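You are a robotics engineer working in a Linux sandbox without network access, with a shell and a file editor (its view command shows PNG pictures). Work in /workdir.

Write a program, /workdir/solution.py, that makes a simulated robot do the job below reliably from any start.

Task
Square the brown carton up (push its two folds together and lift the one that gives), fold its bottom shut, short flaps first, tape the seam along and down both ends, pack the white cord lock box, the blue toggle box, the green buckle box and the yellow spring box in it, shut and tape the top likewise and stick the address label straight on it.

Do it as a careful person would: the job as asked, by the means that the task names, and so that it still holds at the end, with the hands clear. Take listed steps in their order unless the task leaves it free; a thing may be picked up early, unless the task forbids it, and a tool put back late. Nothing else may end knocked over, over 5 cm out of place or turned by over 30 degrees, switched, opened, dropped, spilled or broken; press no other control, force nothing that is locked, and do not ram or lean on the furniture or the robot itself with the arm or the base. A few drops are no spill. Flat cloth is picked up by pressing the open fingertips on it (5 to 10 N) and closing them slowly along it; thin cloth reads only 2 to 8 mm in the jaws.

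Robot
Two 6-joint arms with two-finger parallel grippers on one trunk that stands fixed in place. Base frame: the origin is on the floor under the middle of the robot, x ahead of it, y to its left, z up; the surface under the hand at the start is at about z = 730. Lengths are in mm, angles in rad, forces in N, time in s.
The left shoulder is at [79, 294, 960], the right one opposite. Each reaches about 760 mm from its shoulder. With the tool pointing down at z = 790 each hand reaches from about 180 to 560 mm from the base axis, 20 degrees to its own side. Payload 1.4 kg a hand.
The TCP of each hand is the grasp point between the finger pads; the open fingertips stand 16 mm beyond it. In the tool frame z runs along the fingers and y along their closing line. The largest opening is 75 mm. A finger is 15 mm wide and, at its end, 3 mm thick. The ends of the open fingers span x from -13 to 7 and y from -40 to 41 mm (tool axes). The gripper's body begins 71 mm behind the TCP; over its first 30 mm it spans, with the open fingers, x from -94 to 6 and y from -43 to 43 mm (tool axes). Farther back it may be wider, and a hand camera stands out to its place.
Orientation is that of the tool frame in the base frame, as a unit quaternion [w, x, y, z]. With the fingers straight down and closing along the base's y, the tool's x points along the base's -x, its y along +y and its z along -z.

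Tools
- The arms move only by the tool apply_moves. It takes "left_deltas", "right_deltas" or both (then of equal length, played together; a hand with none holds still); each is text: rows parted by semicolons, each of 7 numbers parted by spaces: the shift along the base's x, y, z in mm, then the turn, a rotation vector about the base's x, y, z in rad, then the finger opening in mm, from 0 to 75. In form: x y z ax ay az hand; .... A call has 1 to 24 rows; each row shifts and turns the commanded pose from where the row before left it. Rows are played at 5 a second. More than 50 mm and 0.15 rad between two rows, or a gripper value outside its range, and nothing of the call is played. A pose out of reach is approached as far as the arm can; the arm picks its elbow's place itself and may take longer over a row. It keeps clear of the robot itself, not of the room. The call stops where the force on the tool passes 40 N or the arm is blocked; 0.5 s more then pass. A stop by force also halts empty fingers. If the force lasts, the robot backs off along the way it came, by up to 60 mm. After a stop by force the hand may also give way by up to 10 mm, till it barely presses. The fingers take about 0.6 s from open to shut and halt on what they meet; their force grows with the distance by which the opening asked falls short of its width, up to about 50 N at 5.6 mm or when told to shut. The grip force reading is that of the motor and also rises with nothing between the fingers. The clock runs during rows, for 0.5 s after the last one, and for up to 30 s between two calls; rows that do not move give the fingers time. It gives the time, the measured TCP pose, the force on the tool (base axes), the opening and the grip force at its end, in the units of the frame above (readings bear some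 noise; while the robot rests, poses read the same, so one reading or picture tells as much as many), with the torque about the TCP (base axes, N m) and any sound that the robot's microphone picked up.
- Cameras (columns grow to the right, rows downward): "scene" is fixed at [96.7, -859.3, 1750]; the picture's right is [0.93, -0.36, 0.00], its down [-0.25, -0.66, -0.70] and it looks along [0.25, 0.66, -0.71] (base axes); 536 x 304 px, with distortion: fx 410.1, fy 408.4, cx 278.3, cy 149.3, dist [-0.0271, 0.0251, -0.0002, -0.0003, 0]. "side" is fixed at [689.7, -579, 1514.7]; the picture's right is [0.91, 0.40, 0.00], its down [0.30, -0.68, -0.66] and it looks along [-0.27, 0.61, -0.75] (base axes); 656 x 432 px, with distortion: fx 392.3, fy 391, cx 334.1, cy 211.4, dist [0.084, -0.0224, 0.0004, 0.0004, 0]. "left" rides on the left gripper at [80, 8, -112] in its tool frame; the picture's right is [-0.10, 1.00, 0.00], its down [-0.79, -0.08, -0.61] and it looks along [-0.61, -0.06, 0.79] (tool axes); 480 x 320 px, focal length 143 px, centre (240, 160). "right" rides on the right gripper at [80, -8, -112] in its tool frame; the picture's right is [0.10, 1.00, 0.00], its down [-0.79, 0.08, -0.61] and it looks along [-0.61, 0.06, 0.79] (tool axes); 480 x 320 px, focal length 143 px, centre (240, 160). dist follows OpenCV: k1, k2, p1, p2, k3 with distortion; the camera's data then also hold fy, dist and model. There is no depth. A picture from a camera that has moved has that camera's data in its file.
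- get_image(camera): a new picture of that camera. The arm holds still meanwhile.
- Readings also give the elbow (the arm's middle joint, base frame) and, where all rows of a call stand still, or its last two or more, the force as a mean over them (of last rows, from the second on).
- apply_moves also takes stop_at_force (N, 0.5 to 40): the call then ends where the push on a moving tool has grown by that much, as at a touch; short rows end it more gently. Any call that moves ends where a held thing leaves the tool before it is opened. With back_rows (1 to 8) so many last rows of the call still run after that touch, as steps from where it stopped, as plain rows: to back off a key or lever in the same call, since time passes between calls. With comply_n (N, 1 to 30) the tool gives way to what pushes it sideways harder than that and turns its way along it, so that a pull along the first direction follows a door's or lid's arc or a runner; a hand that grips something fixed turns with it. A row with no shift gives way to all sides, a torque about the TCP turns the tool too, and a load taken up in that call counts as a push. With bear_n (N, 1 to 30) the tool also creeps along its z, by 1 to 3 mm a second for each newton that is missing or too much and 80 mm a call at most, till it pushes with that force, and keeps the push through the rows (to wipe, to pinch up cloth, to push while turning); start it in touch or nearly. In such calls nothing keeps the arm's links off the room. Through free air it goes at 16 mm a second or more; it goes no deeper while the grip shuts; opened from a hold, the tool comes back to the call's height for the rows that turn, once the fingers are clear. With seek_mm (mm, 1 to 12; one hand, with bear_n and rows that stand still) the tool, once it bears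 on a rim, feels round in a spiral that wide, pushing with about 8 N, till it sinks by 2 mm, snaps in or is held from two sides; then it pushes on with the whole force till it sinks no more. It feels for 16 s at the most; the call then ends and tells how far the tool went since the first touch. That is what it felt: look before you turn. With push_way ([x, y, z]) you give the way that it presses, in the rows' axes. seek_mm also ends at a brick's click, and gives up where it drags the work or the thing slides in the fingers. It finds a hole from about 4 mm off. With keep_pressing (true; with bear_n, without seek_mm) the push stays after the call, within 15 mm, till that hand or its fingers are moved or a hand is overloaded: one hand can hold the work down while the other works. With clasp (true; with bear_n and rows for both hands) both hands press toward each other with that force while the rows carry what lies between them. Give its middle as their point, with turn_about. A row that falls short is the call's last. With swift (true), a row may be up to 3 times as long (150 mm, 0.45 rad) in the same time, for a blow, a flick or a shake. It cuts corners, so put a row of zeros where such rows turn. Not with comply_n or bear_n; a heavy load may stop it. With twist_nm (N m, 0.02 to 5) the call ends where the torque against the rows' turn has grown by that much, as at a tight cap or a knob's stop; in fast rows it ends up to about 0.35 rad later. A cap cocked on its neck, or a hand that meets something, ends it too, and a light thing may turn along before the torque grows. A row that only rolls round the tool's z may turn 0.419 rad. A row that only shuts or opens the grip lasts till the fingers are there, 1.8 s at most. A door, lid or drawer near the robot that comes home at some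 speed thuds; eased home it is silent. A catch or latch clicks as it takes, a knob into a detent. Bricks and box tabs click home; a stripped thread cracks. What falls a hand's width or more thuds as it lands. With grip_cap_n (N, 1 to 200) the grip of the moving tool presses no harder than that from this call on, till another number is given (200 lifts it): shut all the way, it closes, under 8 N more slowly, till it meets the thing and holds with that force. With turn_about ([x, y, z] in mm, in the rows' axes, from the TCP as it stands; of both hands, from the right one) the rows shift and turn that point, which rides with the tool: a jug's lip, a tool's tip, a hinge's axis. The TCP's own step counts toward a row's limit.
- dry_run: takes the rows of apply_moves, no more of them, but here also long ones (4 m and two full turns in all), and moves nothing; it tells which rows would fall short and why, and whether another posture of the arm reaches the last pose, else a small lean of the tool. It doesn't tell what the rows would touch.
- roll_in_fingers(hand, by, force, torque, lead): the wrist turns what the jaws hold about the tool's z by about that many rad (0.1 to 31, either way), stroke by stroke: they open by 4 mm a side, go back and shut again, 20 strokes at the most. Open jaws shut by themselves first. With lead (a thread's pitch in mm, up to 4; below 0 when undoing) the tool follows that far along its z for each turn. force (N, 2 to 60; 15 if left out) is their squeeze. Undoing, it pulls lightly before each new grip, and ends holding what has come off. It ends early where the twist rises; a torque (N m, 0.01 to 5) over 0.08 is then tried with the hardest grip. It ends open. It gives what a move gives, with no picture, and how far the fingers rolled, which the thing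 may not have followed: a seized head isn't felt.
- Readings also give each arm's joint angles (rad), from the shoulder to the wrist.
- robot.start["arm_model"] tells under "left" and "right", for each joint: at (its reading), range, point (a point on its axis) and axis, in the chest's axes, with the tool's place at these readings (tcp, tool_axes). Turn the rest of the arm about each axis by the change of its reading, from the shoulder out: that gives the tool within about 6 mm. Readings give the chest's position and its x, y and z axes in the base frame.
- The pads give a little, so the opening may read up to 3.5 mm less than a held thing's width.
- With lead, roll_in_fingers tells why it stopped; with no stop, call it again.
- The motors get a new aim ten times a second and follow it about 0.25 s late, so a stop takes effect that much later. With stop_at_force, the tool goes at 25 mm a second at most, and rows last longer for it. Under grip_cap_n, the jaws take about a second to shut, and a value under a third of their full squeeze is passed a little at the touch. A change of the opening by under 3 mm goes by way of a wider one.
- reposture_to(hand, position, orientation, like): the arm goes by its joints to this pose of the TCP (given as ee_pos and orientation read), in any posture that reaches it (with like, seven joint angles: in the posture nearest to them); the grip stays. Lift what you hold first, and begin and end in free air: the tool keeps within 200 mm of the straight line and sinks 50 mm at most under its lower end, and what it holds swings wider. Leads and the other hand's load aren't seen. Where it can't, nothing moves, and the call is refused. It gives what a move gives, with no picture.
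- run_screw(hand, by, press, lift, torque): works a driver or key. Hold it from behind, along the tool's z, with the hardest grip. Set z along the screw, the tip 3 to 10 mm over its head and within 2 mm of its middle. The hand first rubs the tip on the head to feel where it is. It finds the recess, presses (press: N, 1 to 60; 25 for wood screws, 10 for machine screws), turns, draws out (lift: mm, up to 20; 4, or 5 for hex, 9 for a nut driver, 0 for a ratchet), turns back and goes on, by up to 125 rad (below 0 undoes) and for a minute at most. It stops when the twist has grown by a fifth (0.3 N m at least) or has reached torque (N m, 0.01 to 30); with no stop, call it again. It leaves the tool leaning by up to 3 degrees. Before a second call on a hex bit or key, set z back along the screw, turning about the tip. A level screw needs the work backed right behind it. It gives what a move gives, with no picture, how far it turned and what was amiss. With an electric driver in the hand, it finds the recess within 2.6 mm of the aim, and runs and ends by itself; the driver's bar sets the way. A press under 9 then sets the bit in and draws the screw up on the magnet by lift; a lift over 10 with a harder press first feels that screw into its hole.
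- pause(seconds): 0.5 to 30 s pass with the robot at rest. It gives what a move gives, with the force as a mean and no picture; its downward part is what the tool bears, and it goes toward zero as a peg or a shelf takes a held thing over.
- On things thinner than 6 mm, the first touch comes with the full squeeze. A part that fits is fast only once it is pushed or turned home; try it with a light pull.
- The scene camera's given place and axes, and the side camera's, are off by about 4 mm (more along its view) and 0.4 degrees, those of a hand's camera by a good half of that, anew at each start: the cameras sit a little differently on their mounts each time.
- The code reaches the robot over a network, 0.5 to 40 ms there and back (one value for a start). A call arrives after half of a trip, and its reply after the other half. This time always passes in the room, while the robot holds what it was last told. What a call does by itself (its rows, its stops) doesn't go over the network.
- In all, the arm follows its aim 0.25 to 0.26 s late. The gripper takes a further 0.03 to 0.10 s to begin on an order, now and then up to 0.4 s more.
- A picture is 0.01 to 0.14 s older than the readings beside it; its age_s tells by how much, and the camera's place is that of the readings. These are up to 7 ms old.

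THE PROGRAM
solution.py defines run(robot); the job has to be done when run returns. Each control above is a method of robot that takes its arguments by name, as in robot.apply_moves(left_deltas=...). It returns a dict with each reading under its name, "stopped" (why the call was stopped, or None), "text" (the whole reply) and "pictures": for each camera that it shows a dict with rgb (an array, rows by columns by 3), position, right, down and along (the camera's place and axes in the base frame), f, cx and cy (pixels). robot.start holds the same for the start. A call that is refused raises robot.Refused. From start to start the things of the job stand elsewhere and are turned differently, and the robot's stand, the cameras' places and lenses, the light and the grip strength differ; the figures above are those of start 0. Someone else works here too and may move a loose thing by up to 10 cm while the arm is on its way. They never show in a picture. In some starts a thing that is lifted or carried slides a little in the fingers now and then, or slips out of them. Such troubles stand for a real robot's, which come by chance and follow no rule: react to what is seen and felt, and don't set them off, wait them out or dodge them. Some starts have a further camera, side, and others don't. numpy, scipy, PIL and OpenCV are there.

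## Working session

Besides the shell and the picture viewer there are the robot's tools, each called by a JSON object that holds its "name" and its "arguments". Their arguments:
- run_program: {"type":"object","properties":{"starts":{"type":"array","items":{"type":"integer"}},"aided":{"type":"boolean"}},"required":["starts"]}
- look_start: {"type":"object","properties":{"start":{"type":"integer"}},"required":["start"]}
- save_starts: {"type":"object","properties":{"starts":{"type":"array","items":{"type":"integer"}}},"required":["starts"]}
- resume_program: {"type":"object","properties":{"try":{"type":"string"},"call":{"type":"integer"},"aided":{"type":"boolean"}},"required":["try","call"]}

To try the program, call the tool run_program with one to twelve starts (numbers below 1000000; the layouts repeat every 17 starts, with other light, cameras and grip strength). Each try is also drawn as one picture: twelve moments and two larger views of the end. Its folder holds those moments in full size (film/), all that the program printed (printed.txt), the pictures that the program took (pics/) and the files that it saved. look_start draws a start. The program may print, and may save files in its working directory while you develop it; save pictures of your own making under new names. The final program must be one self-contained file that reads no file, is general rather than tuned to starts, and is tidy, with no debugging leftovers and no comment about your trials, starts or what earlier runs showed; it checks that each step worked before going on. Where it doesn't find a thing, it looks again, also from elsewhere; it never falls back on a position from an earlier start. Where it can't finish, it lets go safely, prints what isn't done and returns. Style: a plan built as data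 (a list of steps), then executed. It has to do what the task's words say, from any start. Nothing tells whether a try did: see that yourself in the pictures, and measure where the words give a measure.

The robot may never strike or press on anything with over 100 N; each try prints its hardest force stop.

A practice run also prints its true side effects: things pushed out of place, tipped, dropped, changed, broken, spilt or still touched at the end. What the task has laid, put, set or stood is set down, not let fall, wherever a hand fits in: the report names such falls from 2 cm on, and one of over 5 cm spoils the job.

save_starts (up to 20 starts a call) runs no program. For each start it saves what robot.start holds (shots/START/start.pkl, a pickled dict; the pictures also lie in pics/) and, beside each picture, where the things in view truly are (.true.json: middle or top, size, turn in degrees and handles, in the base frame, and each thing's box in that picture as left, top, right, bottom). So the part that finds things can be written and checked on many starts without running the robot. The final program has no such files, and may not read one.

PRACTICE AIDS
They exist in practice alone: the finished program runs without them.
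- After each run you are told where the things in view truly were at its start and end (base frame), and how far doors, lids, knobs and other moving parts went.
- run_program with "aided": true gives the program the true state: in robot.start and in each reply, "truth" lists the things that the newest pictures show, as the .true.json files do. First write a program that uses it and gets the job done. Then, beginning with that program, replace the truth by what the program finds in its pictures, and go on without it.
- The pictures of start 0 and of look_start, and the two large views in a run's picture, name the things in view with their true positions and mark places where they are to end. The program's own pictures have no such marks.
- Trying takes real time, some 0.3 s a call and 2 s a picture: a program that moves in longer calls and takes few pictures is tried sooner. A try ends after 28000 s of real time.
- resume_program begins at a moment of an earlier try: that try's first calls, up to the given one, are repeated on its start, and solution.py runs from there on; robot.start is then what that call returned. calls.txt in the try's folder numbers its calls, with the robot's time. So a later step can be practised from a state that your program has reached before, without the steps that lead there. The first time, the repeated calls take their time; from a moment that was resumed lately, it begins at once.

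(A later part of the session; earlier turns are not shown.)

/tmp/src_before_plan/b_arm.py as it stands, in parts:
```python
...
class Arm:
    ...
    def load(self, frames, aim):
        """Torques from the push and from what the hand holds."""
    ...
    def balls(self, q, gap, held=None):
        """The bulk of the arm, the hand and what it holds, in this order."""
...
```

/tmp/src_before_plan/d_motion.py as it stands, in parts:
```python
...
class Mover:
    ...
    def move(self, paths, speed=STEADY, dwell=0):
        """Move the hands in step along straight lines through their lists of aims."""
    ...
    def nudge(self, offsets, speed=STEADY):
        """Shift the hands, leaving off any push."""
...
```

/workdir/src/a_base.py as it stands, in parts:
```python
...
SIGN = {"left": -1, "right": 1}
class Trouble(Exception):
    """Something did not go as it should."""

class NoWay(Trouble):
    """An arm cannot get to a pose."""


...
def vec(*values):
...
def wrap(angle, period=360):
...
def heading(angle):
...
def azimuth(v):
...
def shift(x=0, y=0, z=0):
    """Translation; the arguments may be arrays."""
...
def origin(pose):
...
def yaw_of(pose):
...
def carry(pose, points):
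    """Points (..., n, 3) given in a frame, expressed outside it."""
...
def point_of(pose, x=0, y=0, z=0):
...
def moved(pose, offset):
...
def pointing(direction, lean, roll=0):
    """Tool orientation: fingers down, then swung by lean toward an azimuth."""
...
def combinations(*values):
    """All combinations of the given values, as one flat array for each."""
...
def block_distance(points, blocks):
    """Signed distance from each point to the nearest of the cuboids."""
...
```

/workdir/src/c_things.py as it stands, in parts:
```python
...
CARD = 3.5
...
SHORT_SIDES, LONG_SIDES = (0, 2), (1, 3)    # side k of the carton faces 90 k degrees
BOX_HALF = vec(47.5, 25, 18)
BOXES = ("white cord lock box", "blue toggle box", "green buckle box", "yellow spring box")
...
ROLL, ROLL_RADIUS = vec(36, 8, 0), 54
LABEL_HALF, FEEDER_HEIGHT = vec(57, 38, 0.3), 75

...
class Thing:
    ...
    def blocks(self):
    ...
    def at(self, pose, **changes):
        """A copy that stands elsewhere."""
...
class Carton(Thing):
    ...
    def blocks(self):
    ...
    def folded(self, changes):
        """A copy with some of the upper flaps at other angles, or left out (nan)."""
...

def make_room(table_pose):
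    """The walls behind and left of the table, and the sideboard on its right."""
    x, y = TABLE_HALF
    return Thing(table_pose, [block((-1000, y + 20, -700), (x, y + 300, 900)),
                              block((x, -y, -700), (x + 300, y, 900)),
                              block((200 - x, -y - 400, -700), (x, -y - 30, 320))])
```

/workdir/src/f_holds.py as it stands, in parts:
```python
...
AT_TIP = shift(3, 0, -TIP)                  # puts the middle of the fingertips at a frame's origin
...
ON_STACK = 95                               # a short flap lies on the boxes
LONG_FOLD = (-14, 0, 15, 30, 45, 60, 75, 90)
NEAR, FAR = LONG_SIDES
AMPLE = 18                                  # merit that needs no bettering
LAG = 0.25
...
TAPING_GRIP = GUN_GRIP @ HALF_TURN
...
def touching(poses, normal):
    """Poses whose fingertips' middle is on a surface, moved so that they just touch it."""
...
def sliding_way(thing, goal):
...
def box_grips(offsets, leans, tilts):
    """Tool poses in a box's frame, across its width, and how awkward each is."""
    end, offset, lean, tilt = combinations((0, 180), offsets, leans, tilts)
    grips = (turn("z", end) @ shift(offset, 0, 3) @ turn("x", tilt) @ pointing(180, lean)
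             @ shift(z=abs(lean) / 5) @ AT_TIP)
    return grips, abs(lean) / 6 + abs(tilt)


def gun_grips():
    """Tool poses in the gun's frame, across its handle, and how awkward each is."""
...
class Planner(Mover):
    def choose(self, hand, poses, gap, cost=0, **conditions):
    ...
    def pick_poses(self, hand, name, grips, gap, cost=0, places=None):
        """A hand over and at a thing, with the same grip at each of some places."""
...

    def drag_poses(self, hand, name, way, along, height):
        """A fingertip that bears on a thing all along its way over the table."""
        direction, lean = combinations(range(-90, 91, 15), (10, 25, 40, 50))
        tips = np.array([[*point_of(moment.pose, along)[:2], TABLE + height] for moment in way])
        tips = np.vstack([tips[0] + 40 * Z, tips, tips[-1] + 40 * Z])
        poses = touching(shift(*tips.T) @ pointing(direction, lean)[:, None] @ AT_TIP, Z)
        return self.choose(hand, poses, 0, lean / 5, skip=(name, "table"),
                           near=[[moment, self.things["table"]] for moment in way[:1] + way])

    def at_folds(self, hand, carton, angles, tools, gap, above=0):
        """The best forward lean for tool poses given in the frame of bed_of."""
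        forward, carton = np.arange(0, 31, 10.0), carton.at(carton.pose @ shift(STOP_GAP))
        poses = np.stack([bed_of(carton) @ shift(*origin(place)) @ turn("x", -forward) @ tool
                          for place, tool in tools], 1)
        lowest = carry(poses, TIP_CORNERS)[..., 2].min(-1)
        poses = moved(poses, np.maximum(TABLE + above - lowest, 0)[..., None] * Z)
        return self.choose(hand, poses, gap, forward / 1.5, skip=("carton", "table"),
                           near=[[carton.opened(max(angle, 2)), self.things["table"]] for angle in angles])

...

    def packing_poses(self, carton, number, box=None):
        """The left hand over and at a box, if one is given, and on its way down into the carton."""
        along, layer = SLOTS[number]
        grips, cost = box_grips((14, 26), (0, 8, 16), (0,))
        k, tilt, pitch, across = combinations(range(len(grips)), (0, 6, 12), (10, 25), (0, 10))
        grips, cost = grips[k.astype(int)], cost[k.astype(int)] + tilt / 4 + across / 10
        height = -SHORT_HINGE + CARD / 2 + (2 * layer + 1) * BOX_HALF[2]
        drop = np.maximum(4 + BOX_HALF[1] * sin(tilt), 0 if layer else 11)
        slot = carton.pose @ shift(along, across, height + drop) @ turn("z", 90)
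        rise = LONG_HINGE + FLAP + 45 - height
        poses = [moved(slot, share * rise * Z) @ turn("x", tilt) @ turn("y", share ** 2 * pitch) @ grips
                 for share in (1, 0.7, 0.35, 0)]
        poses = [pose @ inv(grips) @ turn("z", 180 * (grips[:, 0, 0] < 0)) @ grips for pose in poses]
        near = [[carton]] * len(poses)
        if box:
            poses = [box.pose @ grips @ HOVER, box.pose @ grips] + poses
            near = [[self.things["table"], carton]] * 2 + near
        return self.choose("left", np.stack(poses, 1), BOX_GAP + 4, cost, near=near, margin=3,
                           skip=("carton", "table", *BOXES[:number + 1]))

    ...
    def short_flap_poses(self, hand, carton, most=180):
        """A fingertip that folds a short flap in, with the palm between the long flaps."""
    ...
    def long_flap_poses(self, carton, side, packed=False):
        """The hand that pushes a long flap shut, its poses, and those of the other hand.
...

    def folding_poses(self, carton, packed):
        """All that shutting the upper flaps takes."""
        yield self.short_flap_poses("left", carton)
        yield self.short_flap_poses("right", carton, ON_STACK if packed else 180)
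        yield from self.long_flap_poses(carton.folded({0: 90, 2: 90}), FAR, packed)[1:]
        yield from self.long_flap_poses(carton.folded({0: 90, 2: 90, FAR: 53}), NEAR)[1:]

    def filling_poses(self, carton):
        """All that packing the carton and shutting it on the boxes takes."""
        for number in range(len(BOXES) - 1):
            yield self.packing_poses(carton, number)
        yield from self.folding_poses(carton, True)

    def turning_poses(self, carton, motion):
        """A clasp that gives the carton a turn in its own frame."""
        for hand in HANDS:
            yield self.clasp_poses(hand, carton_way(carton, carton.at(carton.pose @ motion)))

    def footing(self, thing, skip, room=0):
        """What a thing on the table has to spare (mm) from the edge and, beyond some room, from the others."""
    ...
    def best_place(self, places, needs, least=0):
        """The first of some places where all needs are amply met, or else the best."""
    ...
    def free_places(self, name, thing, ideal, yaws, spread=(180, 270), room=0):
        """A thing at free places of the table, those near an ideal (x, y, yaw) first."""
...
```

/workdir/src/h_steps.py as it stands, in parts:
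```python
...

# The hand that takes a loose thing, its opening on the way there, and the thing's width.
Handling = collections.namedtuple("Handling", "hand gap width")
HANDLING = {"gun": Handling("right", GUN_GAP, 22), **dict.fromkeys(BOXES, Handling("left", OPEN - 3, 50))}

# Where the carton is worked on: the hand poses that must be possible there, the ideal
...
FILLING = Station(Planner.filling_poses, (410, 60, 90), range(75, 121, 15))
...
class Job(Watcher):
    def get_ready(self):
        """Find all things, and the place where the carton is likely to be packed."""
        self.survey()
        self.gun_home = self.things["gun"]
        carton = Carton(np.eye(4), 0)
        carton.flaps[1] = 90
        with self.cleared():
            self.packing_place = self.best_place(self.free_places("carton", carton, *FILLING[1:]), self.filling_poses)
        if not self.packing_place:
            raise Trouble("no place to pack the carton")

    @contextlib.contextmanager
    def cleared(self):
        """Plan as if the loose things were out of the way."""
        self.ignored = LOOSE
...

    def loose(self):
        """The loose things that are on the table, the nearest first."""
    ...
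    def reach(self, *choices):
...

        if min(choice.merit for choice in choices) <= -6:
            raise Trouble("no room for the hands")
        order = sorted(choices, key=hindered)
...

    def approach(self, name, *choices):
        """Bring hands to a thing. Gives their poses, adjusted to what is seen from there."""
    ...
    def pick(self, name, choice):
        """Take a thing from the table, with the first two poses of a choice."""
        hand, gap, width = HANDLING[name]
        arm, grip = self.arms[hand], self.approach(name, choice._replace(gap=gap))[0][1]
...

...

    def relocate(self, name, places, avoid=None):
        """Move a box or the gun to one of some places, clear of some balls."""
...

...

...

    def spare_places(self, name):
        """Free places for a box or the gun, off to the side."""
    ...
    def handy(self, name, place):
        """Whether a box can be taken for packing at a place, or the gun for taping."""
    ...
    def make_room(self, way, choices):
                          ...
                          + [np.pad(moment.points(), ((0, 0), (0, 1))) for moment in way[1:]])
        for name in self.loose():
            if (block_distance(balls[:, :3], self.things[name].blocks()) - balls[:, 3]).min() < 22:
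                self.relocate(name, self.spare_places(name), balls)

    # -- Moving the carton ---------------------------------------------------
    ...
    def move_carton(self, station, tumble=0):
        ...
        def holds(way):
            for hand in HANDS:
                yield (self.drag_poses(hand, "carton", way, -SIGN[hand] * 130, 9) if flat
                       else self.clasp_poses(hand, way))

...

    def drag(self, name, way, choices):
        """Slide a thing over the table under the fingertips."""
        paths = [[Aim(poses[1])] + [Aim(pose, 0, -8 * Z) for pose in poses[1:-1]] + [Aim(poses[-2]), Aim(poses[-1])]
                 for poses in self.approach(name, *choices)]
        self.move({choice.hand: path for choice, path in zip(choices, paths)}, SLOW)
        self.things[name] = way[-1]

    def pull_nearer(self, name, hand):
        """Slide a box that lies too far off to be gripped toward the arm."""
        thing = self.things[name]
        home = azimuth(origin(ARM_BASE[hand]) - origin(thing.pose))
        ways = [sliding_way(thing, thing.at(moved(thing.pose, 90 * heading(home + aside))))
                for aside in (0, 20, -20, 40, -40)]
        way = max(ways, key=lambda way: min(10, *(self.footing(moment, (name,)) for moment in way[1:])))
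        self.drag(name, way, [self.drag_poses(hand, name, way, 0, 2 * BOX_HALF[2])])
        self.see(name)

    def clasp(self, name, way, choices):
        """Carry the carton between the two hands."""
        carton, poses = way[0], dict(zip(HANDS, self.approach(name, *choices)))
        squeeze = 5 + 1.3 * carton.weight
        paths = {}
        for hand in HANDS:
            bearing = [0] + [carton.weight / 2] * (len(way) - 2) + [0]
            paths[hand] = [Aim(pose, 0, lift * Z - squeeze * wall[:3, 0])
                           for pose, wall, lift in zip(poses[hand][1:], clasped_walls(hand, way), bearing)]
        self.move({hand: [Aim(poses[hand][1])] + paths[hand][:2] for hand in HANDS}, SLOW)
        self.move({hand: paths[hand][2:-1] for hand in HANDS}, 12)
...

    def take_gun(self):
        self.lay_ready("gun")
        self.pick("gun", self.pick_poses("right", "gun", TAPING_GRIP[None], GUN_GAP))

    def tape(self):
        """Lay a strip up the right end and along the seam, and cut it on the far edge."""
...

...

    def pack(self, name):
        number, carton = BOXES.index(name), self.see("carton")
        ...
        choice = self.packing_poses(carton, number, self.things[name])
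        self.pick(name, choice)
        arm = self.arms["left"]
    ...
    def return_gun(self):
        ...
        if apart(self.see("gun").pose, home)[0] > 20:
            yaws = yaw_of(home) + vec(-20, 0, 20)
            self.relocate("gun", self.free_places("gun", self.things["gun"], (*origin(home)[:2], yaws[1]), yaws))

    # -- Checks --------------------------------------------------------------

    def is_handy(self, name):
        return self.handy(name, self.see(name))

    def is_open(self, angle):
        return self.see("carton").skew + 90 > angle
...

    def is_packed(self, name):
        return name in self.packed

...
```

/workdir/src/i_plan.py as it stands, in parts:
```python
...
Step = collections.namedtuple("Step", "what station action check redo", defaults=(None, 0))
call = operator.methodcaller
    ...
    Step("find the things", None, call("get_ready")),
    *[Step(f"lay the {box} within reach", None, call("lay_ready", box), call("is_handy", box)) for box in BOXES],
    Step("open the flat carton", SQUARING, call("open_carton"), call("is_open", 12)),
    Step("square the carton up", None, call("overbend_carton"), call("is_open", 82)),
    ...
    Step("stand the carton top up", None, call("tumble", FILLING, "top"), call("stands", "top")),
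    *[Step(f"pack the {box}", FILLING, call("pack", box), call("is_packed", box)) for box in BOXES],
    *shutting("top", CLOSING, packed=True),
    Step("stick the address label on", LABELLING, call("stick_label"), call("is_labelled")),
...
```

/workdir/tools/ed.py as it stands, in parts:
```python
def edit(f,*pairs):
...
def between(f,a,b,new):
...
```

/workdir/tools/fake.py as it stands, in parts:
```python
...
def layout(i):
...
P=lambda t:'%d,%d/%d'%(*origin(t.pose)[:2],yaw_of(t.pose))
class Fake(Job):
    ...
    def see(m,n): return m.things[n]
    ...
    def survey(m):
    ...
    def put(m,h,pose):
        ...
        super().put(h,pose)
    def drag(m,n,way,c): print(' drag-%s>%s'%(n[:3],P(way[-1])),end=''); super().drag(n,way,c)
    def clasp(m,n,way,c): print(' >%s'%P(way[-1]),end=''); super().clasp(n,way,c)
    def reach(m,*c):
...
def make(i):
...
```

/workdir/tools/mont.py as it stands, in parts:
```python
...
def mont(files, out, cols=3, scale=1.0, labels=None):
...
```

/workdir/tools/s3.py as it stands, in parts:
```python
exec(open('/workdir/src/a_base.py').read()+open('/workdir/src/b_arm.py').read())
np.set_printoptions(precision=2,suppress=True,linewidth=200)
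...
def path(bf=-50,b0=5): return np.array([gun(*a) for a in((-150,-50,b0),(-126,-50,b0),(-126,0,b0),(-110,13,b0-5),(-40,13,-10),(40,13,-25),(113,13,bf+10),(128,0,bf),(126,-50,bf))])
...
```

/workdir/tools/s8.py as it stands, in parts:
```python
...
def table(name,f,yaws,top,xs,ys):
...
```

```bash
cd /workdir; cat dev.py; cat tools/sv.py; cat solution.py; cat tools/bv.py
```

```text
"""development harness: loads src/*.py into one namespace, counts calls, saves/resumes state"""
import glob,pickle,sys,time,types,os
sys.path[:0]=['/workdir','/workdir/tools']
S=types.ModuleType('core'); sys.modules['core']=S
for f in sorted(glob.glob(os.environ.get('SRC','/workdir/src')+'/*.py')): exec(compile(open(f).read(),f,'exec'),S.__dict__)
from core import *
import lib0
np.set_printoptions(precision=1,suppress=True,linewidth=200)
class Tap:
    def __init__(s,r,n=0): s.r=r; s.n=n; s.start=r.start; s.Refused=r.Refused; s.truth=r.start.get('truth',[]); s.pics=0
    def __getattr__(s,k):
        f=getattr(s.r,k)
        def g(**kw):
            r=f(**kw); s.n+=1
            if k=='get_image': s.truth=r.get('truth',[]); s.pics+=1
            else:
                for l in r['text'].split('\n'):
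                    if l and not l.startswith(('left_','right_','chest','t:')) and 'joints allow' not in l and 'stops so far' not in l and l.strip('rip, ')!='heard:': print('  !!',s.n,l[:160])
            return r
        return g
def save(m,name=None):
    r=m.robot; m.robot=None; pickle.dump(m,open('s%03d.pk'%r.n,'wb')); m.robot=r
    if name: print('[%s: call %d]'%(name,r.n))
def restore(robot,run,n,start='*'):
    m=pickle.load(open(glob.glob(f'/workdir/runs/{run:03d}_start{start}')[0]+'/s%03d.pk'%n,'rb')); m.robot=Tap(robot,n); return m
def TT(m): return {t['name'].replace('brown carton ',''):t for t in m.robot.truth}
def true_carton(T):
    o,R,th,fl,e=lib0.carton_from_truth(T); P=np.eye(4); P[:3,:3]=R; P[:3,3]=o+R@vec(-75*cos(th),1.75+75*sin(th),0)
    c=Carton(P,th-90); c.flaps=np.array([[fl.get(k+e,np.nan) for k in 'lbrf'] for e in 'tb'])
    if R[2,2]<-.7: c.pose=P@turn('x',180); c.skew=-c.skew; c.flaps=c.flaps[::-1][:,[0,3,2,1]]
    if abs(R[2,2])>.7 and c.pose[1,0]<0: c.pose=c.pose@turn('z',180); c.flaps=np.roll(c.flaps,2,1)
    return c
def snap(m,cam='side',name=None):
    r=m.robot.get_image(camera=cam); r['last']=m.reply if 'arm_model' not in m.reply else {k:v for k,v in m.reply.items() if k!='arm_model'}
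    pickle.dump(r,open((name or 'p%03d'%m.robot.n)+'.pkl','wb')); return TT(m)
def state(m,cam='side',note=''):
    T=snap(m,cam)
    try: c=true_carton(T)
    except Exception: print(m.robot.n,note,'no carton'); return m.things.get('carton')
    print('#%d'%m.robot.n,note,'c',origin(c.pose).round(),'yaw %.0f skew %.0f'%(yaw_of(c.pose),c.skew),c.flaps[0].round(),*(['tilt %.0f'%np.degrees(np.arccos(min(1,c.pose[2,2])))] if .05<c.pose[2,2]<.999 else []))
    old=m.things.get('carton'); c.flaps=np.where(np.isnan(c.flaps),old.flaps if old else 0,c.flaps); c.weight=old.weight if old else 1; m.things['carton']=c; save(m); return c
def start4(robot,n=0,old=None):
    """Mover with the known calibration and furniture of start 4"""
    from cal4 import CAL
    from lay import truth
    r=Tap(robot,n)
    if old: d=pickle.load(open(glob.glob(f'/workdir/runs/{old:03d}_*')[0]+'/p%03d.pkl'%n,'rb')); r.start=d['last']
    m=TruthJob(r); T=truth(4); m.loose=list(LOOSE)
    for h,a in m.arms.items():
        o,b={'left':([.27,.29,.03,.54,1.12,.46],[2.1,-1,-2,.0021,-.0171,0]),'right':([.02,1.01,.02,-2.76,.38,-2.92],[-11.3,2.7,-2.8,.005,-.0297,0])}[h]; a.offset=np.radians(o); a.base=ARM_BASE[h]@twist(vec(*b))
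        if old: a.aim=Aim(None,d['cmd'][h][2])
        m.restart(h)
        if old: a.command=np.eye(4); a.command[:3,3],a.command[:3,:3]=d['cmd'][h][:2]
    P=spot(610,-58,730,0); m.things['table'],m.things['room']=make_table().at(P),make_room(P); m.things['stand']=make_stand().at(spot(730,48,730,0))
    for b in BOXES: m.things[b]=make_box(b.split()[0]).at(spot(*T[b]['centre'],wrap(T[b]['yaw'],180)))
    L=spot(643,-357,805,0); m.things['label']=make_label().at(L); m.things['feeder']=make_feeder(L); m.things['gun']=make_gun().at(spot(476,-457,759,0))
    return m
def true_pose(m,name,cams=('side','scene')):
    t=snap(m,'side').get(name)
    return None if t is None else spot(*t['centre'],t['yaw'])
class TruthJob(Job):
    def bundle(m,name,cams=('left','right','scene')):
        P={c:m.robot.get_image(camera=c)['pictures'][c] for c in cams}
        pickle.dump(dict(name=name,pics=P,truth=m.robot.truth,arms=m.arms,things=m.things,gaps={h:m.opening(h) for h in HANDS}),open('b%03d.pkl'%m.robot.n,'wb'))
    def see(m,name):
        if name in m.things and not any(a.aim.force.any() or a.held for a in m.arms.values()) and name not in BOXES:
            p=origin(m.things[name].pose)
            for h in HANDS if name=='carton' else ('right',):
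                try: look_from(m,h,p,-SIGN[h]*vec(90,115,140,165),(50,62),(270,320),None)
                except Trouble as e: print('look',e)
        return m.confirm(name)
    def confirm(m,name):
        m.bundle(name,('left',) if name in BOXES else ('left','right','scene'))
        if name=='carton': return state(m)
        t=snap(m).get({'gun':'red tape gun','label':'address label'}.get(name,name)); o=m.things[name]
        if t and name!='label': o.pose=spot(*t['centre'],yaw_of(o.pose)+wrap(t['yaw']-yaw_of(o.pose),180))
        print('#%d'%m.robot.n,name,origin(o.pose).round(),round(yaw_of(o.pose)),t and t.get('tilt')); save(m); return o
    def gun_truth(m):
        g=TT(m).get('red tape gun'); a=m.arms['right']
        if not g: return None
        c,R=lib0.gun_from_truth(g,(a.pose()@a.held.pose)[:3,:3]); P=shift(*c); P[:3,:3]=R; return P
    def see_held(m,hand):
        m.bundle('held',HANDS); P=m.gun_truth(); a=m.arms['right']
        if P is not None: print('in hand',apart(a.held.pose,inv(a.pose())@P)); a.held.pose=inv(a.pose())@P
    def peek(m,note):
        F=lambda h:'%s%s'%((point_of(m.arms[h].pose(),*m.arms[h].aim.at)-point_of(m.arms[h].aim.pose,*m.arms[h].aim.at)).round(),np.round(m.reply[h+'_wrist_force']))
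        if note in('tacked','in','long held'): m.bundle(note,HANDS)
        if note=='steer': snap(m); c=m.things['carton']; print('#%d'%m.robot.n,F('right'),end='')
        else: c=state(m,note=note+' L'+F('left')+' R'+F('right'))
        if m.arms['right'].held and m.arms['right'].held.weight>3 and (P:=m.gun_truth()) is not None: P=inv(c.pose)@P; print('    roller',(point_of(P,*ROLLER)-TOP*Z).round(),'swing %.0f'%np.degrees(np.arcsin(-P[0,0])),'axis',(P[:3,2]*57.3).round())
def look_from(m,hand,target,az,el,dist,name):
    """camera at target + dist*dir(az,el), tool z roughly at the target"""
    cam=vec(79.5,-7.8*SIGN[hand],-112.2)
    a,e,r,off,d=combinations(az,el,range(0,360,20),(-10,10,25,40),dist)
    D=np.c_[cos(e)*cos(a),cos(e)*sin(a),sin(e)]
    P=shift(*(target+d[:,None]*D).T)@pointing(a+180,90-e,r)@turn('y',off)@shift(*-cam)
    ch=m.choose(hand,P[:,None],OPEN,d/10,beside=m.standing_balls(OTHER[hand]))
    if ch.merit<0: print('no look',name,ch.merit); return
    m.travel(hand,ch.poses[0],OPEN); m.wait(.5); name and snap(m,hand,name)

def cam_pose(p):
    P=shift(*p['position']); P[:3,:3]=np.c_[p['right'],p['down'],p['along']]; return P
COL=np.array([(140,170,200),(170,130,80),(230,140,20),(255,0,0),(255,255,0),(0,200,0),(0,0,255),(255,255,255),(150,150,150),(30,30,30),(150,80,90)],np.uint8)
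def draw(v,things,s=1.0,classes=False,reach=3):
    im=cv2.resize((COL[v.colours] if classes else v.lens['rgb'])[:,:,::-1],None,fx=s,fy=s,interpolation=cv2.INTER_CUBIC).copy()
    cv2.drawContours(im,cv2.findContours(cv2.resize(np.isfinite(v.screen).astype(np.uint8),im.shape[1::-1],interpolation=0),cv2.RETR_LIST,cv2.CHAIN_APPROX_NONE)[0],-1,(255,0,255),1)
    for t in things:
        for col,bl in t.looks():
            E=edge_points(bl)[:,0]; mm=v.match(col,bl,[],reach)
            for u in v.project(E): cv2.circle(im,tuple(((u+.5)*s-.5).round().astype(int).tolist()),0,(0,0,255),-1)
            for u in v.project(E[mm.index]): cv2.circle(im,tuple(((u+.5)*s-.5).round().astype(int).tolist()),1,(0,255,0),-1)
    return im[::-1,::-1].copy() if v.camera.arm else im
def zoom(v,things,centre,half,classes=False,size=300,reach=3):
    c=v.project(np.array([centre],float))[0]; r=max(12,half*v.focal[0]/((centre-origin(v.pose))@v.pose[:3,2])); s=size/2/r
    im=draw(v,things,s,classes,reach)
    if v.camera.arm: im=im[::-1,::-1]
    im=cv2.getRectSubPix(np.ascontiguousarray(im),(size,size),tuple(((c+.5)*s).tolist()))
    return im[::-1,::-1].copy() if v.camera.arm else im
import sys; sys.path[:0]=['/workdir','/workdir/tools']
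from dev import *
from lay import start,truth
from mont import mont
GUN={0:(415,-349,-5),1:(526,-357,0),2:(757,26,48),4:(476,-457,0),5:(528,-370,-7),6:(524,-484,2),9:(440,-411,-19),12:(377,-407,0)}
ST=[0,1,2,4,5,6,7,9,10,12,13,15]
def load(i): return pickle.load(open(f'/workdir/runs/076_start{i}/survey.pk','rb'))
def true(i):
    T=truth(i%17); T.update(truth(i%17+17)); o={n:(*T[n]['centre'][:2],T[n]['yaw']) for n in BOXES}
    o['label']=(*T['address label']['centre'][:2],T['address label']['yaw']+90); c=true_carton(T); o['carton']=(*origin(c.pose)[:2],yaw_of(c.pose))
    if i in GUN: o['gun']=GUN[i]
    return o
def err(t,g): return '%3.0f%3.0f%3.0f'%(*(origin(t.pose)[:2]-g[:2]),wrap(yaw_of(t.pose)-g[2],180))
if __name__=='__main__':
  for i in map(int,sys.argv[1:]) if sys.argv[1:] else ST:
    m,V=load(i); G=true(i); t0=time.time()
    for n in (10,16):
        m.dbg=[]; m.take_stock(V[:n])
        print(i,n,'|'.join(err(m.things[k],G[k]) if k in m.things else '    -    ' for k in G),' '.join('%d/%d'%(s.found,s.missed) for s in m.dbg),'%.0fs'%(time.time()-t0))
import sys; sys.path.insert(0,'/workdir')
from dev import *
def run(robot):
    m=Watcher(Tap(robot)); V=m.first_look(); t0=m.reply['t']
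    for k in range(9):
        V+=m.look_round(V)
        if k in (2,5): V.append(m.view('scene'))
    print('t',m.reply['t'],[len(V)])
    m.robot=None; pickle.dump((m,V),open('survey.pk','wb'))
"""bv.py run half x,y,z names... -> crops of all pictures in bundles / side pictures"""
import sys,glob,pickle; sys.path[:0]=['/workdir','/workdir/tools']
from dev import *
from pv import crop,rundir
from mont import mont
r,half,P=sys.argv[1],float(sys.argv[2]),[float(v) for v in sys.argv[3].split(',')]
ims=[];L=[]
for n in sys.argv[4:]:
    d=pickle.load(open(f'{rundir(r)}/{n}.pkl','rb'))
    for k,c in (d.get('pics') or d['pictures']).items(): ims.append(crop(c,P,half,440)); L.append(n+k)
mont(ims,'/workdir/v/m.png',3,1.0,L)
```

```bash
cd /workdir; cat > tools/map.py <<'EOF'
"""top view of planner states: map.py layout[_step] ..."""
import sys; sys.path[:0]=['/workdir','/workdir/tools']
from fake import *
from mont import mont
COL={'white':(255,255,255),'blue':(60,90,255),'green':(0,200,0),'yellow':(240,220,0),'gun':(255,0,0),'carton':(200,140,60),'label':(255,255,255),'feeder':(90,90,90),'stand':(200,200,200),'table':(120,150,170)}
def chart(things,s=.25):
    W,H=1500,1000; im=np.full((int(H*s),int(W*s),3),30,np.uint8)
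    px=lambda p:np.c_[(W/2-p[:,1])*s,(H/2-(p[:,0]-420))*s].astype(np.int32)
    for n,t in sorted(things.items(),key=lambda x:x[0]!='table'):
        if n=='room': continue
        for pose,half in t.blocks()+(ROBOT_BODY[:1] if n=='feeder' else []):
            c=carry(pose,np.transpose(combinations(*[(-1,1)]*3))*half)
            cv2.polylines(im,[cv2.convexHull(px(c))],True,COL.get(n.split()[0],(255,0,255)),1)
    for h in HANDS:
        for r in(2,500): cv2.circle(im,tuple(map(int,px(origin(ARM_BASE[h])[None])[0])),max(2,int(r*s)),(0,90,0),1)
    return im
if __name__=='__main__':
    ims=[]
    for a in sys.argv[1:]:
        if '_' in a: m=pickle.load(open('/tmp/f%s.pk'%a,'rb'))
        else: m=make(int(a)); m.survey()
        ims.append(chart(m.things))
    mont(ims,'/workdir/v/m.png',4,1.0,sys.argv[1:])
EOF
ls /tmp/lay*.pk | wc -l; OMP_NUM_THREADS=1 python tools/map.py 0 1 2 3 4 5 6 7 8 9 10 11 12 13 14 15 16
```

```text
17
```

View /workdir/v/m.png

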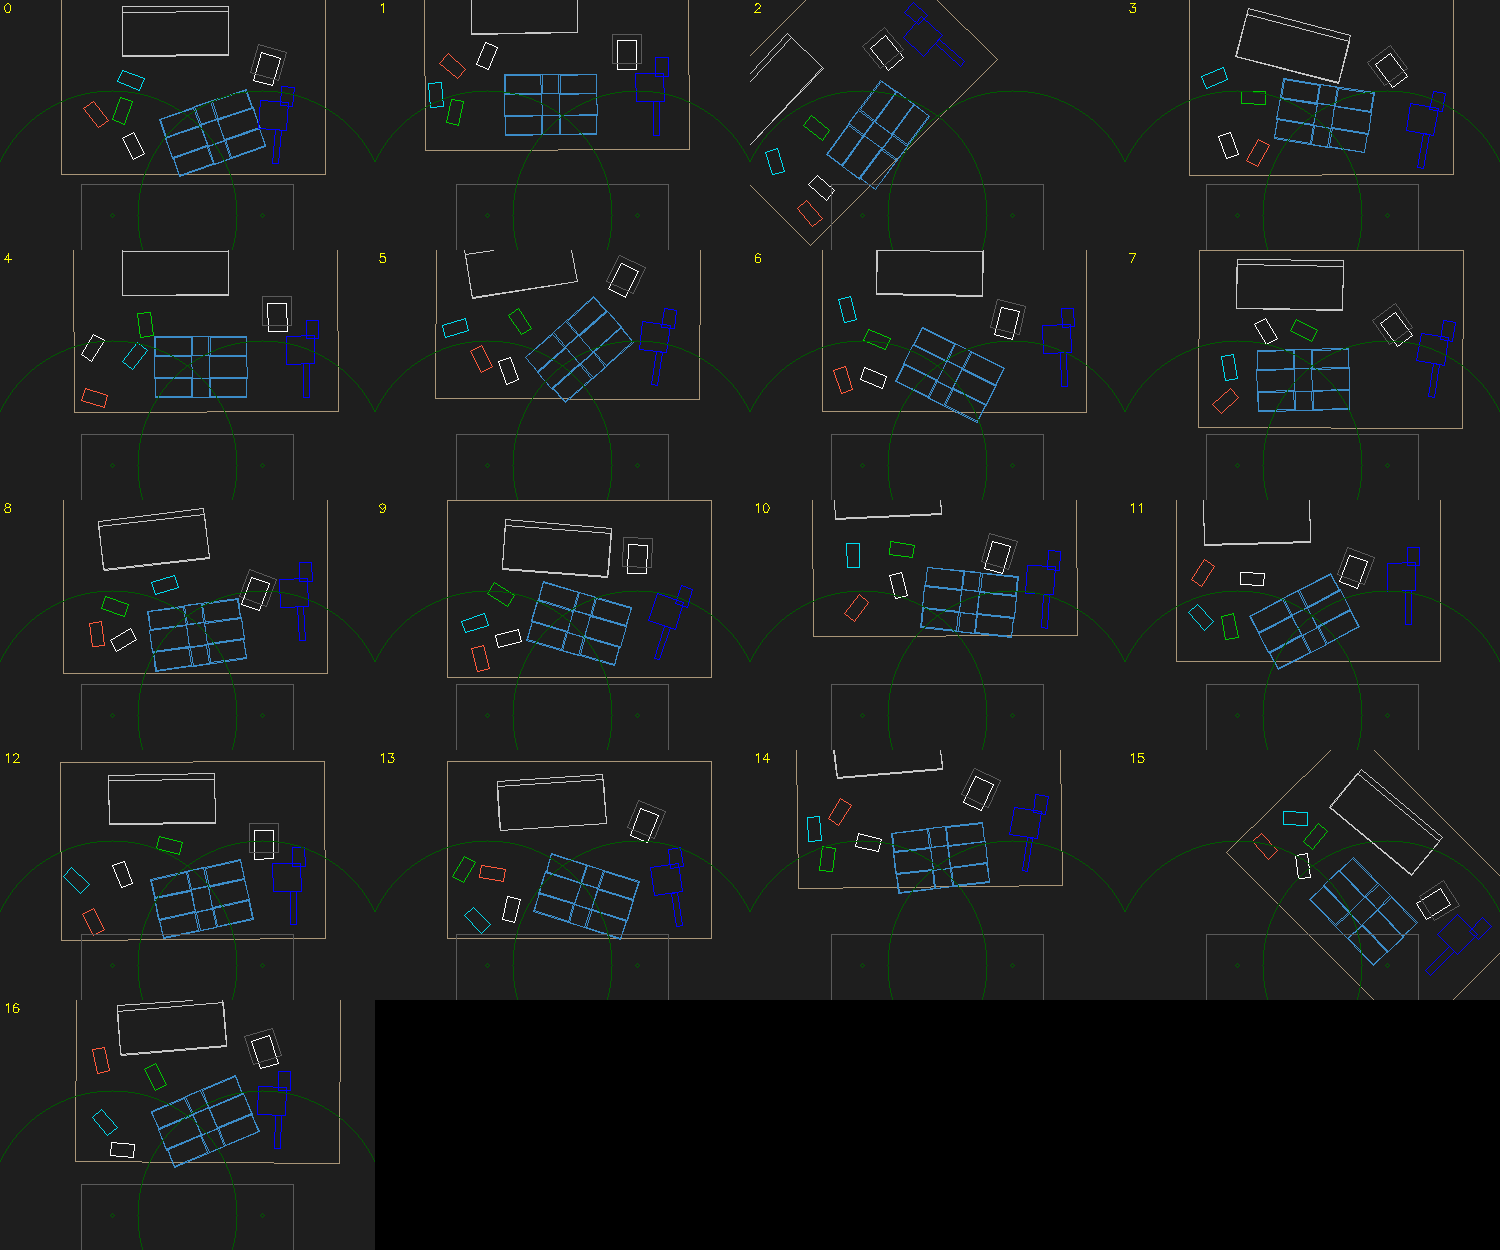

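```bash
cd /workdir; cat > /tmp/a.py <<'EOF'
import sys; sys.path[:0]=['/workdir','/workdir/tools']
from fake import *
for i in range(17):
    m=make(i); m.get_ready(); out=[]
    for n in BOXES:
        t=m.things[n]; d=origin(t.pose)-origin(ARM_BASE['left'])
        g,c=box_grips((0,),range(-20,51,10),(-18,-9,0,9,18)); a=m.pick_poses('left',n,g,72).merit
        g,c=box_grips((0,20),range(-20,61,10),(-27,-18,-9,0,9,18,27)); b=m.pick_poses('left',n,g,72).merit
        out.append('%3d/%3d %s%4.0f%4.0f'%(norm(d[:2]),wrap(yaw_of(t.pose)-azimuth(d),180),'H' if m.handy(n,t) else '-',a,b))
    g,c=gun_grips()
    print('%2d'%i,P(m.packing_place),' | '.join(out),'gun',m.handy('gun',m.things['gun']),'%.0f'%m.pick_poses('right','gun',g,60).merit)
EOF
OMP_NUM_THREADS=1 python /tmp/a.py
```

```text
 0 440,60/105 288/ 45 -  30  30 | 407/ 28 H  30  30 | 418/-14 H  30  30 | 543/ 76 -  18  18 gun False 19
 1 440,15/105 637/-22 -  23  28 | 610/ 34 -  21  24 | 431/-29 H  11  27 | 522/-18 -   4   4 gun False 30
 2 410,240/90 195/ -7 -  11  11 | 211/-48 -  20  20 | 392/ 23 H  30  30 | 409/-40 H  30  30 gun False -184
 3 440,60/105 279/ 11 H  30  30 | 259/ -9 -  30  30 | 473/-83 H  30  30 | 555/-76 -  18  28 gun False 30
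 4 440,60/105 474/-40 H  30  30 | 276/ 57 H  30  30 | 575/ 20 -  28  28 | 446/-25 -  30  30 gun False 30
 5 440,15/105 386/ 32 H  29  30 | 424/ 23 H  30  30 | 588/ 45 -  30  30 | 562/-86 -  20  22 gun False 30
 6 440,60/105 351/ 75 -  30  30 | 348/  6 H  16  18 | 505/ 74 -  30  30 | 625/  9 -  17  29 gun False 30
 7 440,60/105 546/ 42 -  30  30 | 260/-57 H  30  30 | 599/ 87 -   1  23 | 391/  4 H  30  30 gun False 30
 8 440,60/105 301/-51 H  30  30 | 329/ -4 H  23  23 | 433/ 72 -  30  30 | 560/-51 -  30  30 gun False 30
 9 440,60/105 317/-58 -  30  30 | 226/  7 -  19  19 | 485/ 64 -  30  30 | 371/-78 H  25  30 gun False 30
10 500,105/90 536/ 30 -  30  30 | 429/-40 H  30  30 | 679/-83 --145-123 | 639/ -2 -   7   7 gun False 30
11 440,60/105 546/-86 -  30  30 | 585/-47 -  30  30 | 354/  5 H  29  30 | 417/ 22 H  30  30 gun False 30
12 440,60/105 363/ 26 H  30  30 | 187/  2 -  12  22 | 529/-77 -  30  30 | 367/ 23 H  30  30 gun False 30
13 440,60/105 241/ 10 -  26  26 | 366/ 83 -  30  30 | 393/-44 H  16  16 | 183/ 30 -  25  30 gun False 30
14 470,60/105 489/ 79 -  30  30 | 618/-40 -  12  21 | 446/-25 H  30  30 | 577/-16 -  22  22 gun False 30
15 380,15/75 473/ 42 -  30  30 | 487/ 56 -  30  30 | 601/ -7 -  10  22 | 630/-70 --102  12 gun False 30
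16 440,60/105 263/-86 H  30  30 | 621/  8 -  28  28 | 579/ 46 -  30  30 | 371/ 35 H  30  30 gun False 30
```

```bash
cd /workdir; cat > /tmp/e.py <<'EOF'
import sys; sys.path[:0]=['/workdir/tools']
from ed import *
between('f_holds.py','    def drag_poses(','    def at_folds(','''    def drag_poses(self, hand, name, way, at, directions=range(-90, 91, 15), rolls=(0, 90, -90), gap=0):
        """The fingertips at a point of a thing, all along its way over the table."""
        direction, lean, roll = combinations(directions, (10, 25, 35, 45, 55), rolls)
        tips = np.array([point_of(moment.pose, *at) for moment in way])
        tips = np.vstack([tips[0] + 45 * Z, tips, tips[-1] + 45 * Z])
        poses = touching(shift(*tips.T) @ pointing(direction, lean, roll)[:, None] @ AT_TIP, Z)
        return self.choose(hand, poses, gap, lean / 4, skip=(name, "table"), margin=3,
                           near=[[moment, self.things["table"]] for moment in way[:1] + way])

''')
between('f_holds.py','    def folding_poses(','    def turning_poses(','''    def folding_poses(self, carton, packed):
        """All that it still takes to shut the upper flaps."""
        if carton.flaps[0, FAR] < FOLDED:
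            carton = carton.folded(dict.fromkeys(range(4), 0))
            yield self.short_flap_poses("left", carton)
            yield self.short_flap_poses("right", carton, ON_STACK if packed else 180)
            yield from self.long_flap_poses(carton.folded({0: 90, 2: 90}), FAR, packed)[1:]
        if carton.flaps[0, NEAR] < FOLDED:
            yield from self.long_flap_poses(carton.folded({0: 90, 2: 90, FAR: 53}), NEAR)[1:]

    def filling_poses(self, carton):
        """All that packing the carton and shutting it on the boxes takes."""
        for number in range(len(BOXES) - 1):
            yield self.packing_poses(carton, number)
        yield from self.folding_poses(carton, True)

''')
edit('f_holds.py',('NEAR, FAR = LONG_SIDES\n','FOLDED = 35                                 # a flap that rests beyond this has been creased\nNEAR, FAR = LONG_SIDES\n'),
('''    def packing_poses(self, carton, number, box=None):
''','''    def packing_poses(self, carton, number, name=None, box=None):
'''),('''skip=("carton", "table", *BOXES[:number + 1]))''','''skip=("carton", "table", name))'''),
('shift(offset, 0, 3) @','shift(offset, 0, 3 - abs(tilt) / 9) @'))
between('h_steps.py','    def get_ready(','    @contextlib','''    def get_ready(self):
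        self.survey()
        self.gun_home, self.packed = self.things["gun"], []

''')
between('h_steps.py','    def relocate(','    def make_room(','''    def relocate(self, name, suitable, ideal=None):
        """Move a box or the gun to a suitable place, near an ideal one or else off to the side."""
        hand, gap, _, aside = HANDLING[name]
        grips, cost = gun_grips() if name == "gun" else box_grips((0, 15), range(-20, 51, 10), range(-24, 25, 8))

        def needs(place):
            yield self.pick_poses(hand, name, grips, gap, cost, [self.things[name], place])

        for _ in range(2):
            if self.pick_poses(hand, name, grips, gap).merit < 3:
                self.pull_nearer(name)
        ideal = ideal or aside
        places = self.free_places(name, self.things[name], ideal, ideal[2] + np.arange(-80, 81, 20), (300, 540), 10)
        goal = self.best_place(filter(suitable, places), needs)
        if goal is None:
            raise NoRoom(f"no place for the {name}")
        self.pick(name, next(needs(goal)))
        self.put(hand, goal.pose)
        self.see(name)

    def lay_ready(self, name, poses_for):
        """See to it that a thing lies where it can be taken with certain poses, and give those."""
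        if poses_for(self.see(name)).merit < 4:
            self.relocate(name, lambda place: poses_for(place).merit > 10)
        return poses_for(self.things[name])

''')
edit('h_steps.py',('''        for name in self.loose():
            if (block_distance(balls[:, :3], self.things[name].blocks()) - balls[:, 3]).min() < 22:
                self.relocate(name, self.spare_places(name), balls)
''','''
        def room(thing):
            return (block_distance(balls[:, :3], thing.blocks()) - balls[:, 3]).min()

        for name in self.loose():
            if room(self.things[name]) < ROOM and room(self.see(name)) < ROOM:
                self.relocate(name, lambda place: room(place) > ROOM + 8)
'''),
('''# The hand that takes a loose thing, its opening on the way there, and the thing's width.
Handling = collections.namedtuple("Handling", "hand gap width")
HANDLING = {"gun": Handling("right", GUN_GAP, 22), **dict.fromkeys(BOXES, Handling("left", OPEN - 3, 50))}
''','''# The hand that takes a loose thing, its opening on the way there, the thing's width,
# and the place (x, y, yaw) where it is least in the way.
Handling = collections.namedtuple("Handling", "hand gap width aside")
HANDLING = {"gun": Handling("right", GUN_GAP, 22, (390, -480, 75)),
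            **dict.fromkeys(BOXES, Handling("left", OPEN - 3, 50, (380, 420, 0)))}
'''),('hand, gap, width = HANDLING[name]','hand, gap, width, _ = HANDLING[name]'),
('way, -SIGN[hand] * 130, 9)','way, (-SIGN[hand] * 130, 2 * CARD, 0))'))
between('h_steps.py','    def drag(','    def clasp(','''    def drag(self, name, way, choices):
        """Slide a thing over the table, under shut fingertips or pinched between open ones."""
        poses, gap = dict(zip([choice.hand for choice in choices], self.approach(name, *choices))), choices[0].gap
        push = Z * (0 if gap else -8)
        self.move({hand: [Aim(poses[hand][1], gap), Aim(poses[hand][1], 0, push)] for hand in poses}, SLOW, dwell=3)
        self.things[name] = way[-1]
        self.move({hand: [Aim(pose, 0, push) for pose in poses[hand][2:-1]] for hand in poses}, SLOW)
        self.move({hand: [Aim(self.arms[hand].pose()), Aim(self.arms[hand].pose(), gap)] for hand in poses}, SLOW, dwell=3)
        self.nudge(dict.fromkeys(poses, 45 * Z))

    def pull_nearer(self, name):
        """Slide a thing that lies too far off to be lifted toward the arm."""
        thing, (hand, gap, _, _) = self.things[name], HANDLING[name]
        home = azimuth(origin(ARM_BASE[hand]) - origin(thing.pose))
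        ways = [sliding_way(thing, thing.at(moved(thing.pose, length * heading(home + aside))))
                for length in (130, 90, 50) for aside in (0, 20, -20, 40, -40, 60, -60)]

        def hold(way):
            if name == "gun":
                return self.drag_poses(hand, name, way, HANDLE_END, [yaw_of(thing.pose)], [0], gap)
            return self.drag_poses(hand, name, way, BOX_HALF * Z)

        way = max(ways, key=lambda way: min(8, hold(way).merit, *(self.footing(moment, (name,)) for moment in way[1:])))
        self.drag(name, way, [hold(way)])
        self.see(name)

''')
between('h_steps.py','    def take_gun(','    def tape(','''    def take_gun(self):
        self.pick("gun", self.lay_ready("gun", lambda place: self.pick_poses("right", "gun", TAPING_GRIP[None],
                                                                           GUN_GAP, places=[place])))

''')
between('h_steps.py','    def pack(','        self.pick(name, choice)','''    def next_box(self, carton):
        """The first box that can be laid ready for packing, and the poses for that."""
        for name in sorted(set(BOXES) & set(self.things), key=BOXES.index):
            with contextlib.suppress(NoRoom):
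                return name, self.lay_ready(name, functools.partial(self.packing_poses, carton, len(self.packed), name))
        raise Trouble("no box can be taken")

    def pack(self):
        name, choice = self.next_box(self.see("carton"))
''')
between('h_steps.py','    def is_handy(','    def is_open(','')
edit('h_steps.py',('''    def is_packed(self, name):
        return name in self.packed''','''    def is_packed(self, count):
        return len(self.packed) >= count'''),
('''            yaws = yaw_of(home) + vec(-20, 0, 20)
            self.relocate("gun", self.free_places("gun", self.things["gun"], (*origin(home)[:2], yaws[1]), yaws))
''','''            self.relocate("gun", lambda place: True, (*origin(home)[:2], yaw_of(home)))
'''),('raise Trouble("no room for the hands")','raise NoRoom("no room for the hands")'))
edit('a_base.py',('''class NoWay(''','''class NoRoom(Trouble):
    """There is no place for a thing or a hand."""


class NoWay('''))
edit('c_things.py',('LABEL_HALF, FEEDER','HANDLE_END = vec(-128, -18, -9)\nLABEL_HALF, FEEDER'))
edit('i_plan.py',('''    *[Step(f"lay the {box} within reach", None, call("lay_ready", box), call("is_handy", box)) for box in BOXES],
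''',''),('''    *[Step(f"pack the {box}", FILLING, call("pack", box), call("is_packed", box)) for box in BOXES],
''','''    *[Step(f"pack box {count} of 4", FILLING, call("pack"), call("is_packed", count)) for count in (1, 2, 3, 4)],
'''))
EOF
python /tmp/e.py; cat > tools/all.sh <<'EOF'
#!/bin/bash
# dry run of the given layouts, two at a time
export OMP_NUM_THREADS=1; cd /workdir
echo ${@:-$(seq 0 16)} | tr ' ' '\n' | xargs -P2 -I{} sh -c 'timeout 500 python tools/fake.py {} > /tmp/fake{}.txt 2>&1'
for i in ${@:-$(seq 0 16)}; do cut -c1-900 /tmp/fake$i.txt | tail -6; done
EOF
chmod +x tools/all.sh; time tools/all.sh 4 10
```

```text
LAYOUT 4: [0] drag-car>420,-135/90 >410,-5/100 [5] gun>390,-435/75 >460,0/45 >449,0/-50 [10] >424,-20/89 >425,-20/90 >380,15/75 gre>410,330/0 [15] >439,0/105 [20] >460,0/44 >450,0/-49 >450,0/90 gun>484,-459/0 cpu 24 sim 980
LAYOUT 10: [0]open the flat carton: no place for the gun
open the flat carton: no place for the gun
FAILED 1
 cpu 26 sim 16
real	0m26.745s
user	0m49.814s
sys	0m1.292s
```

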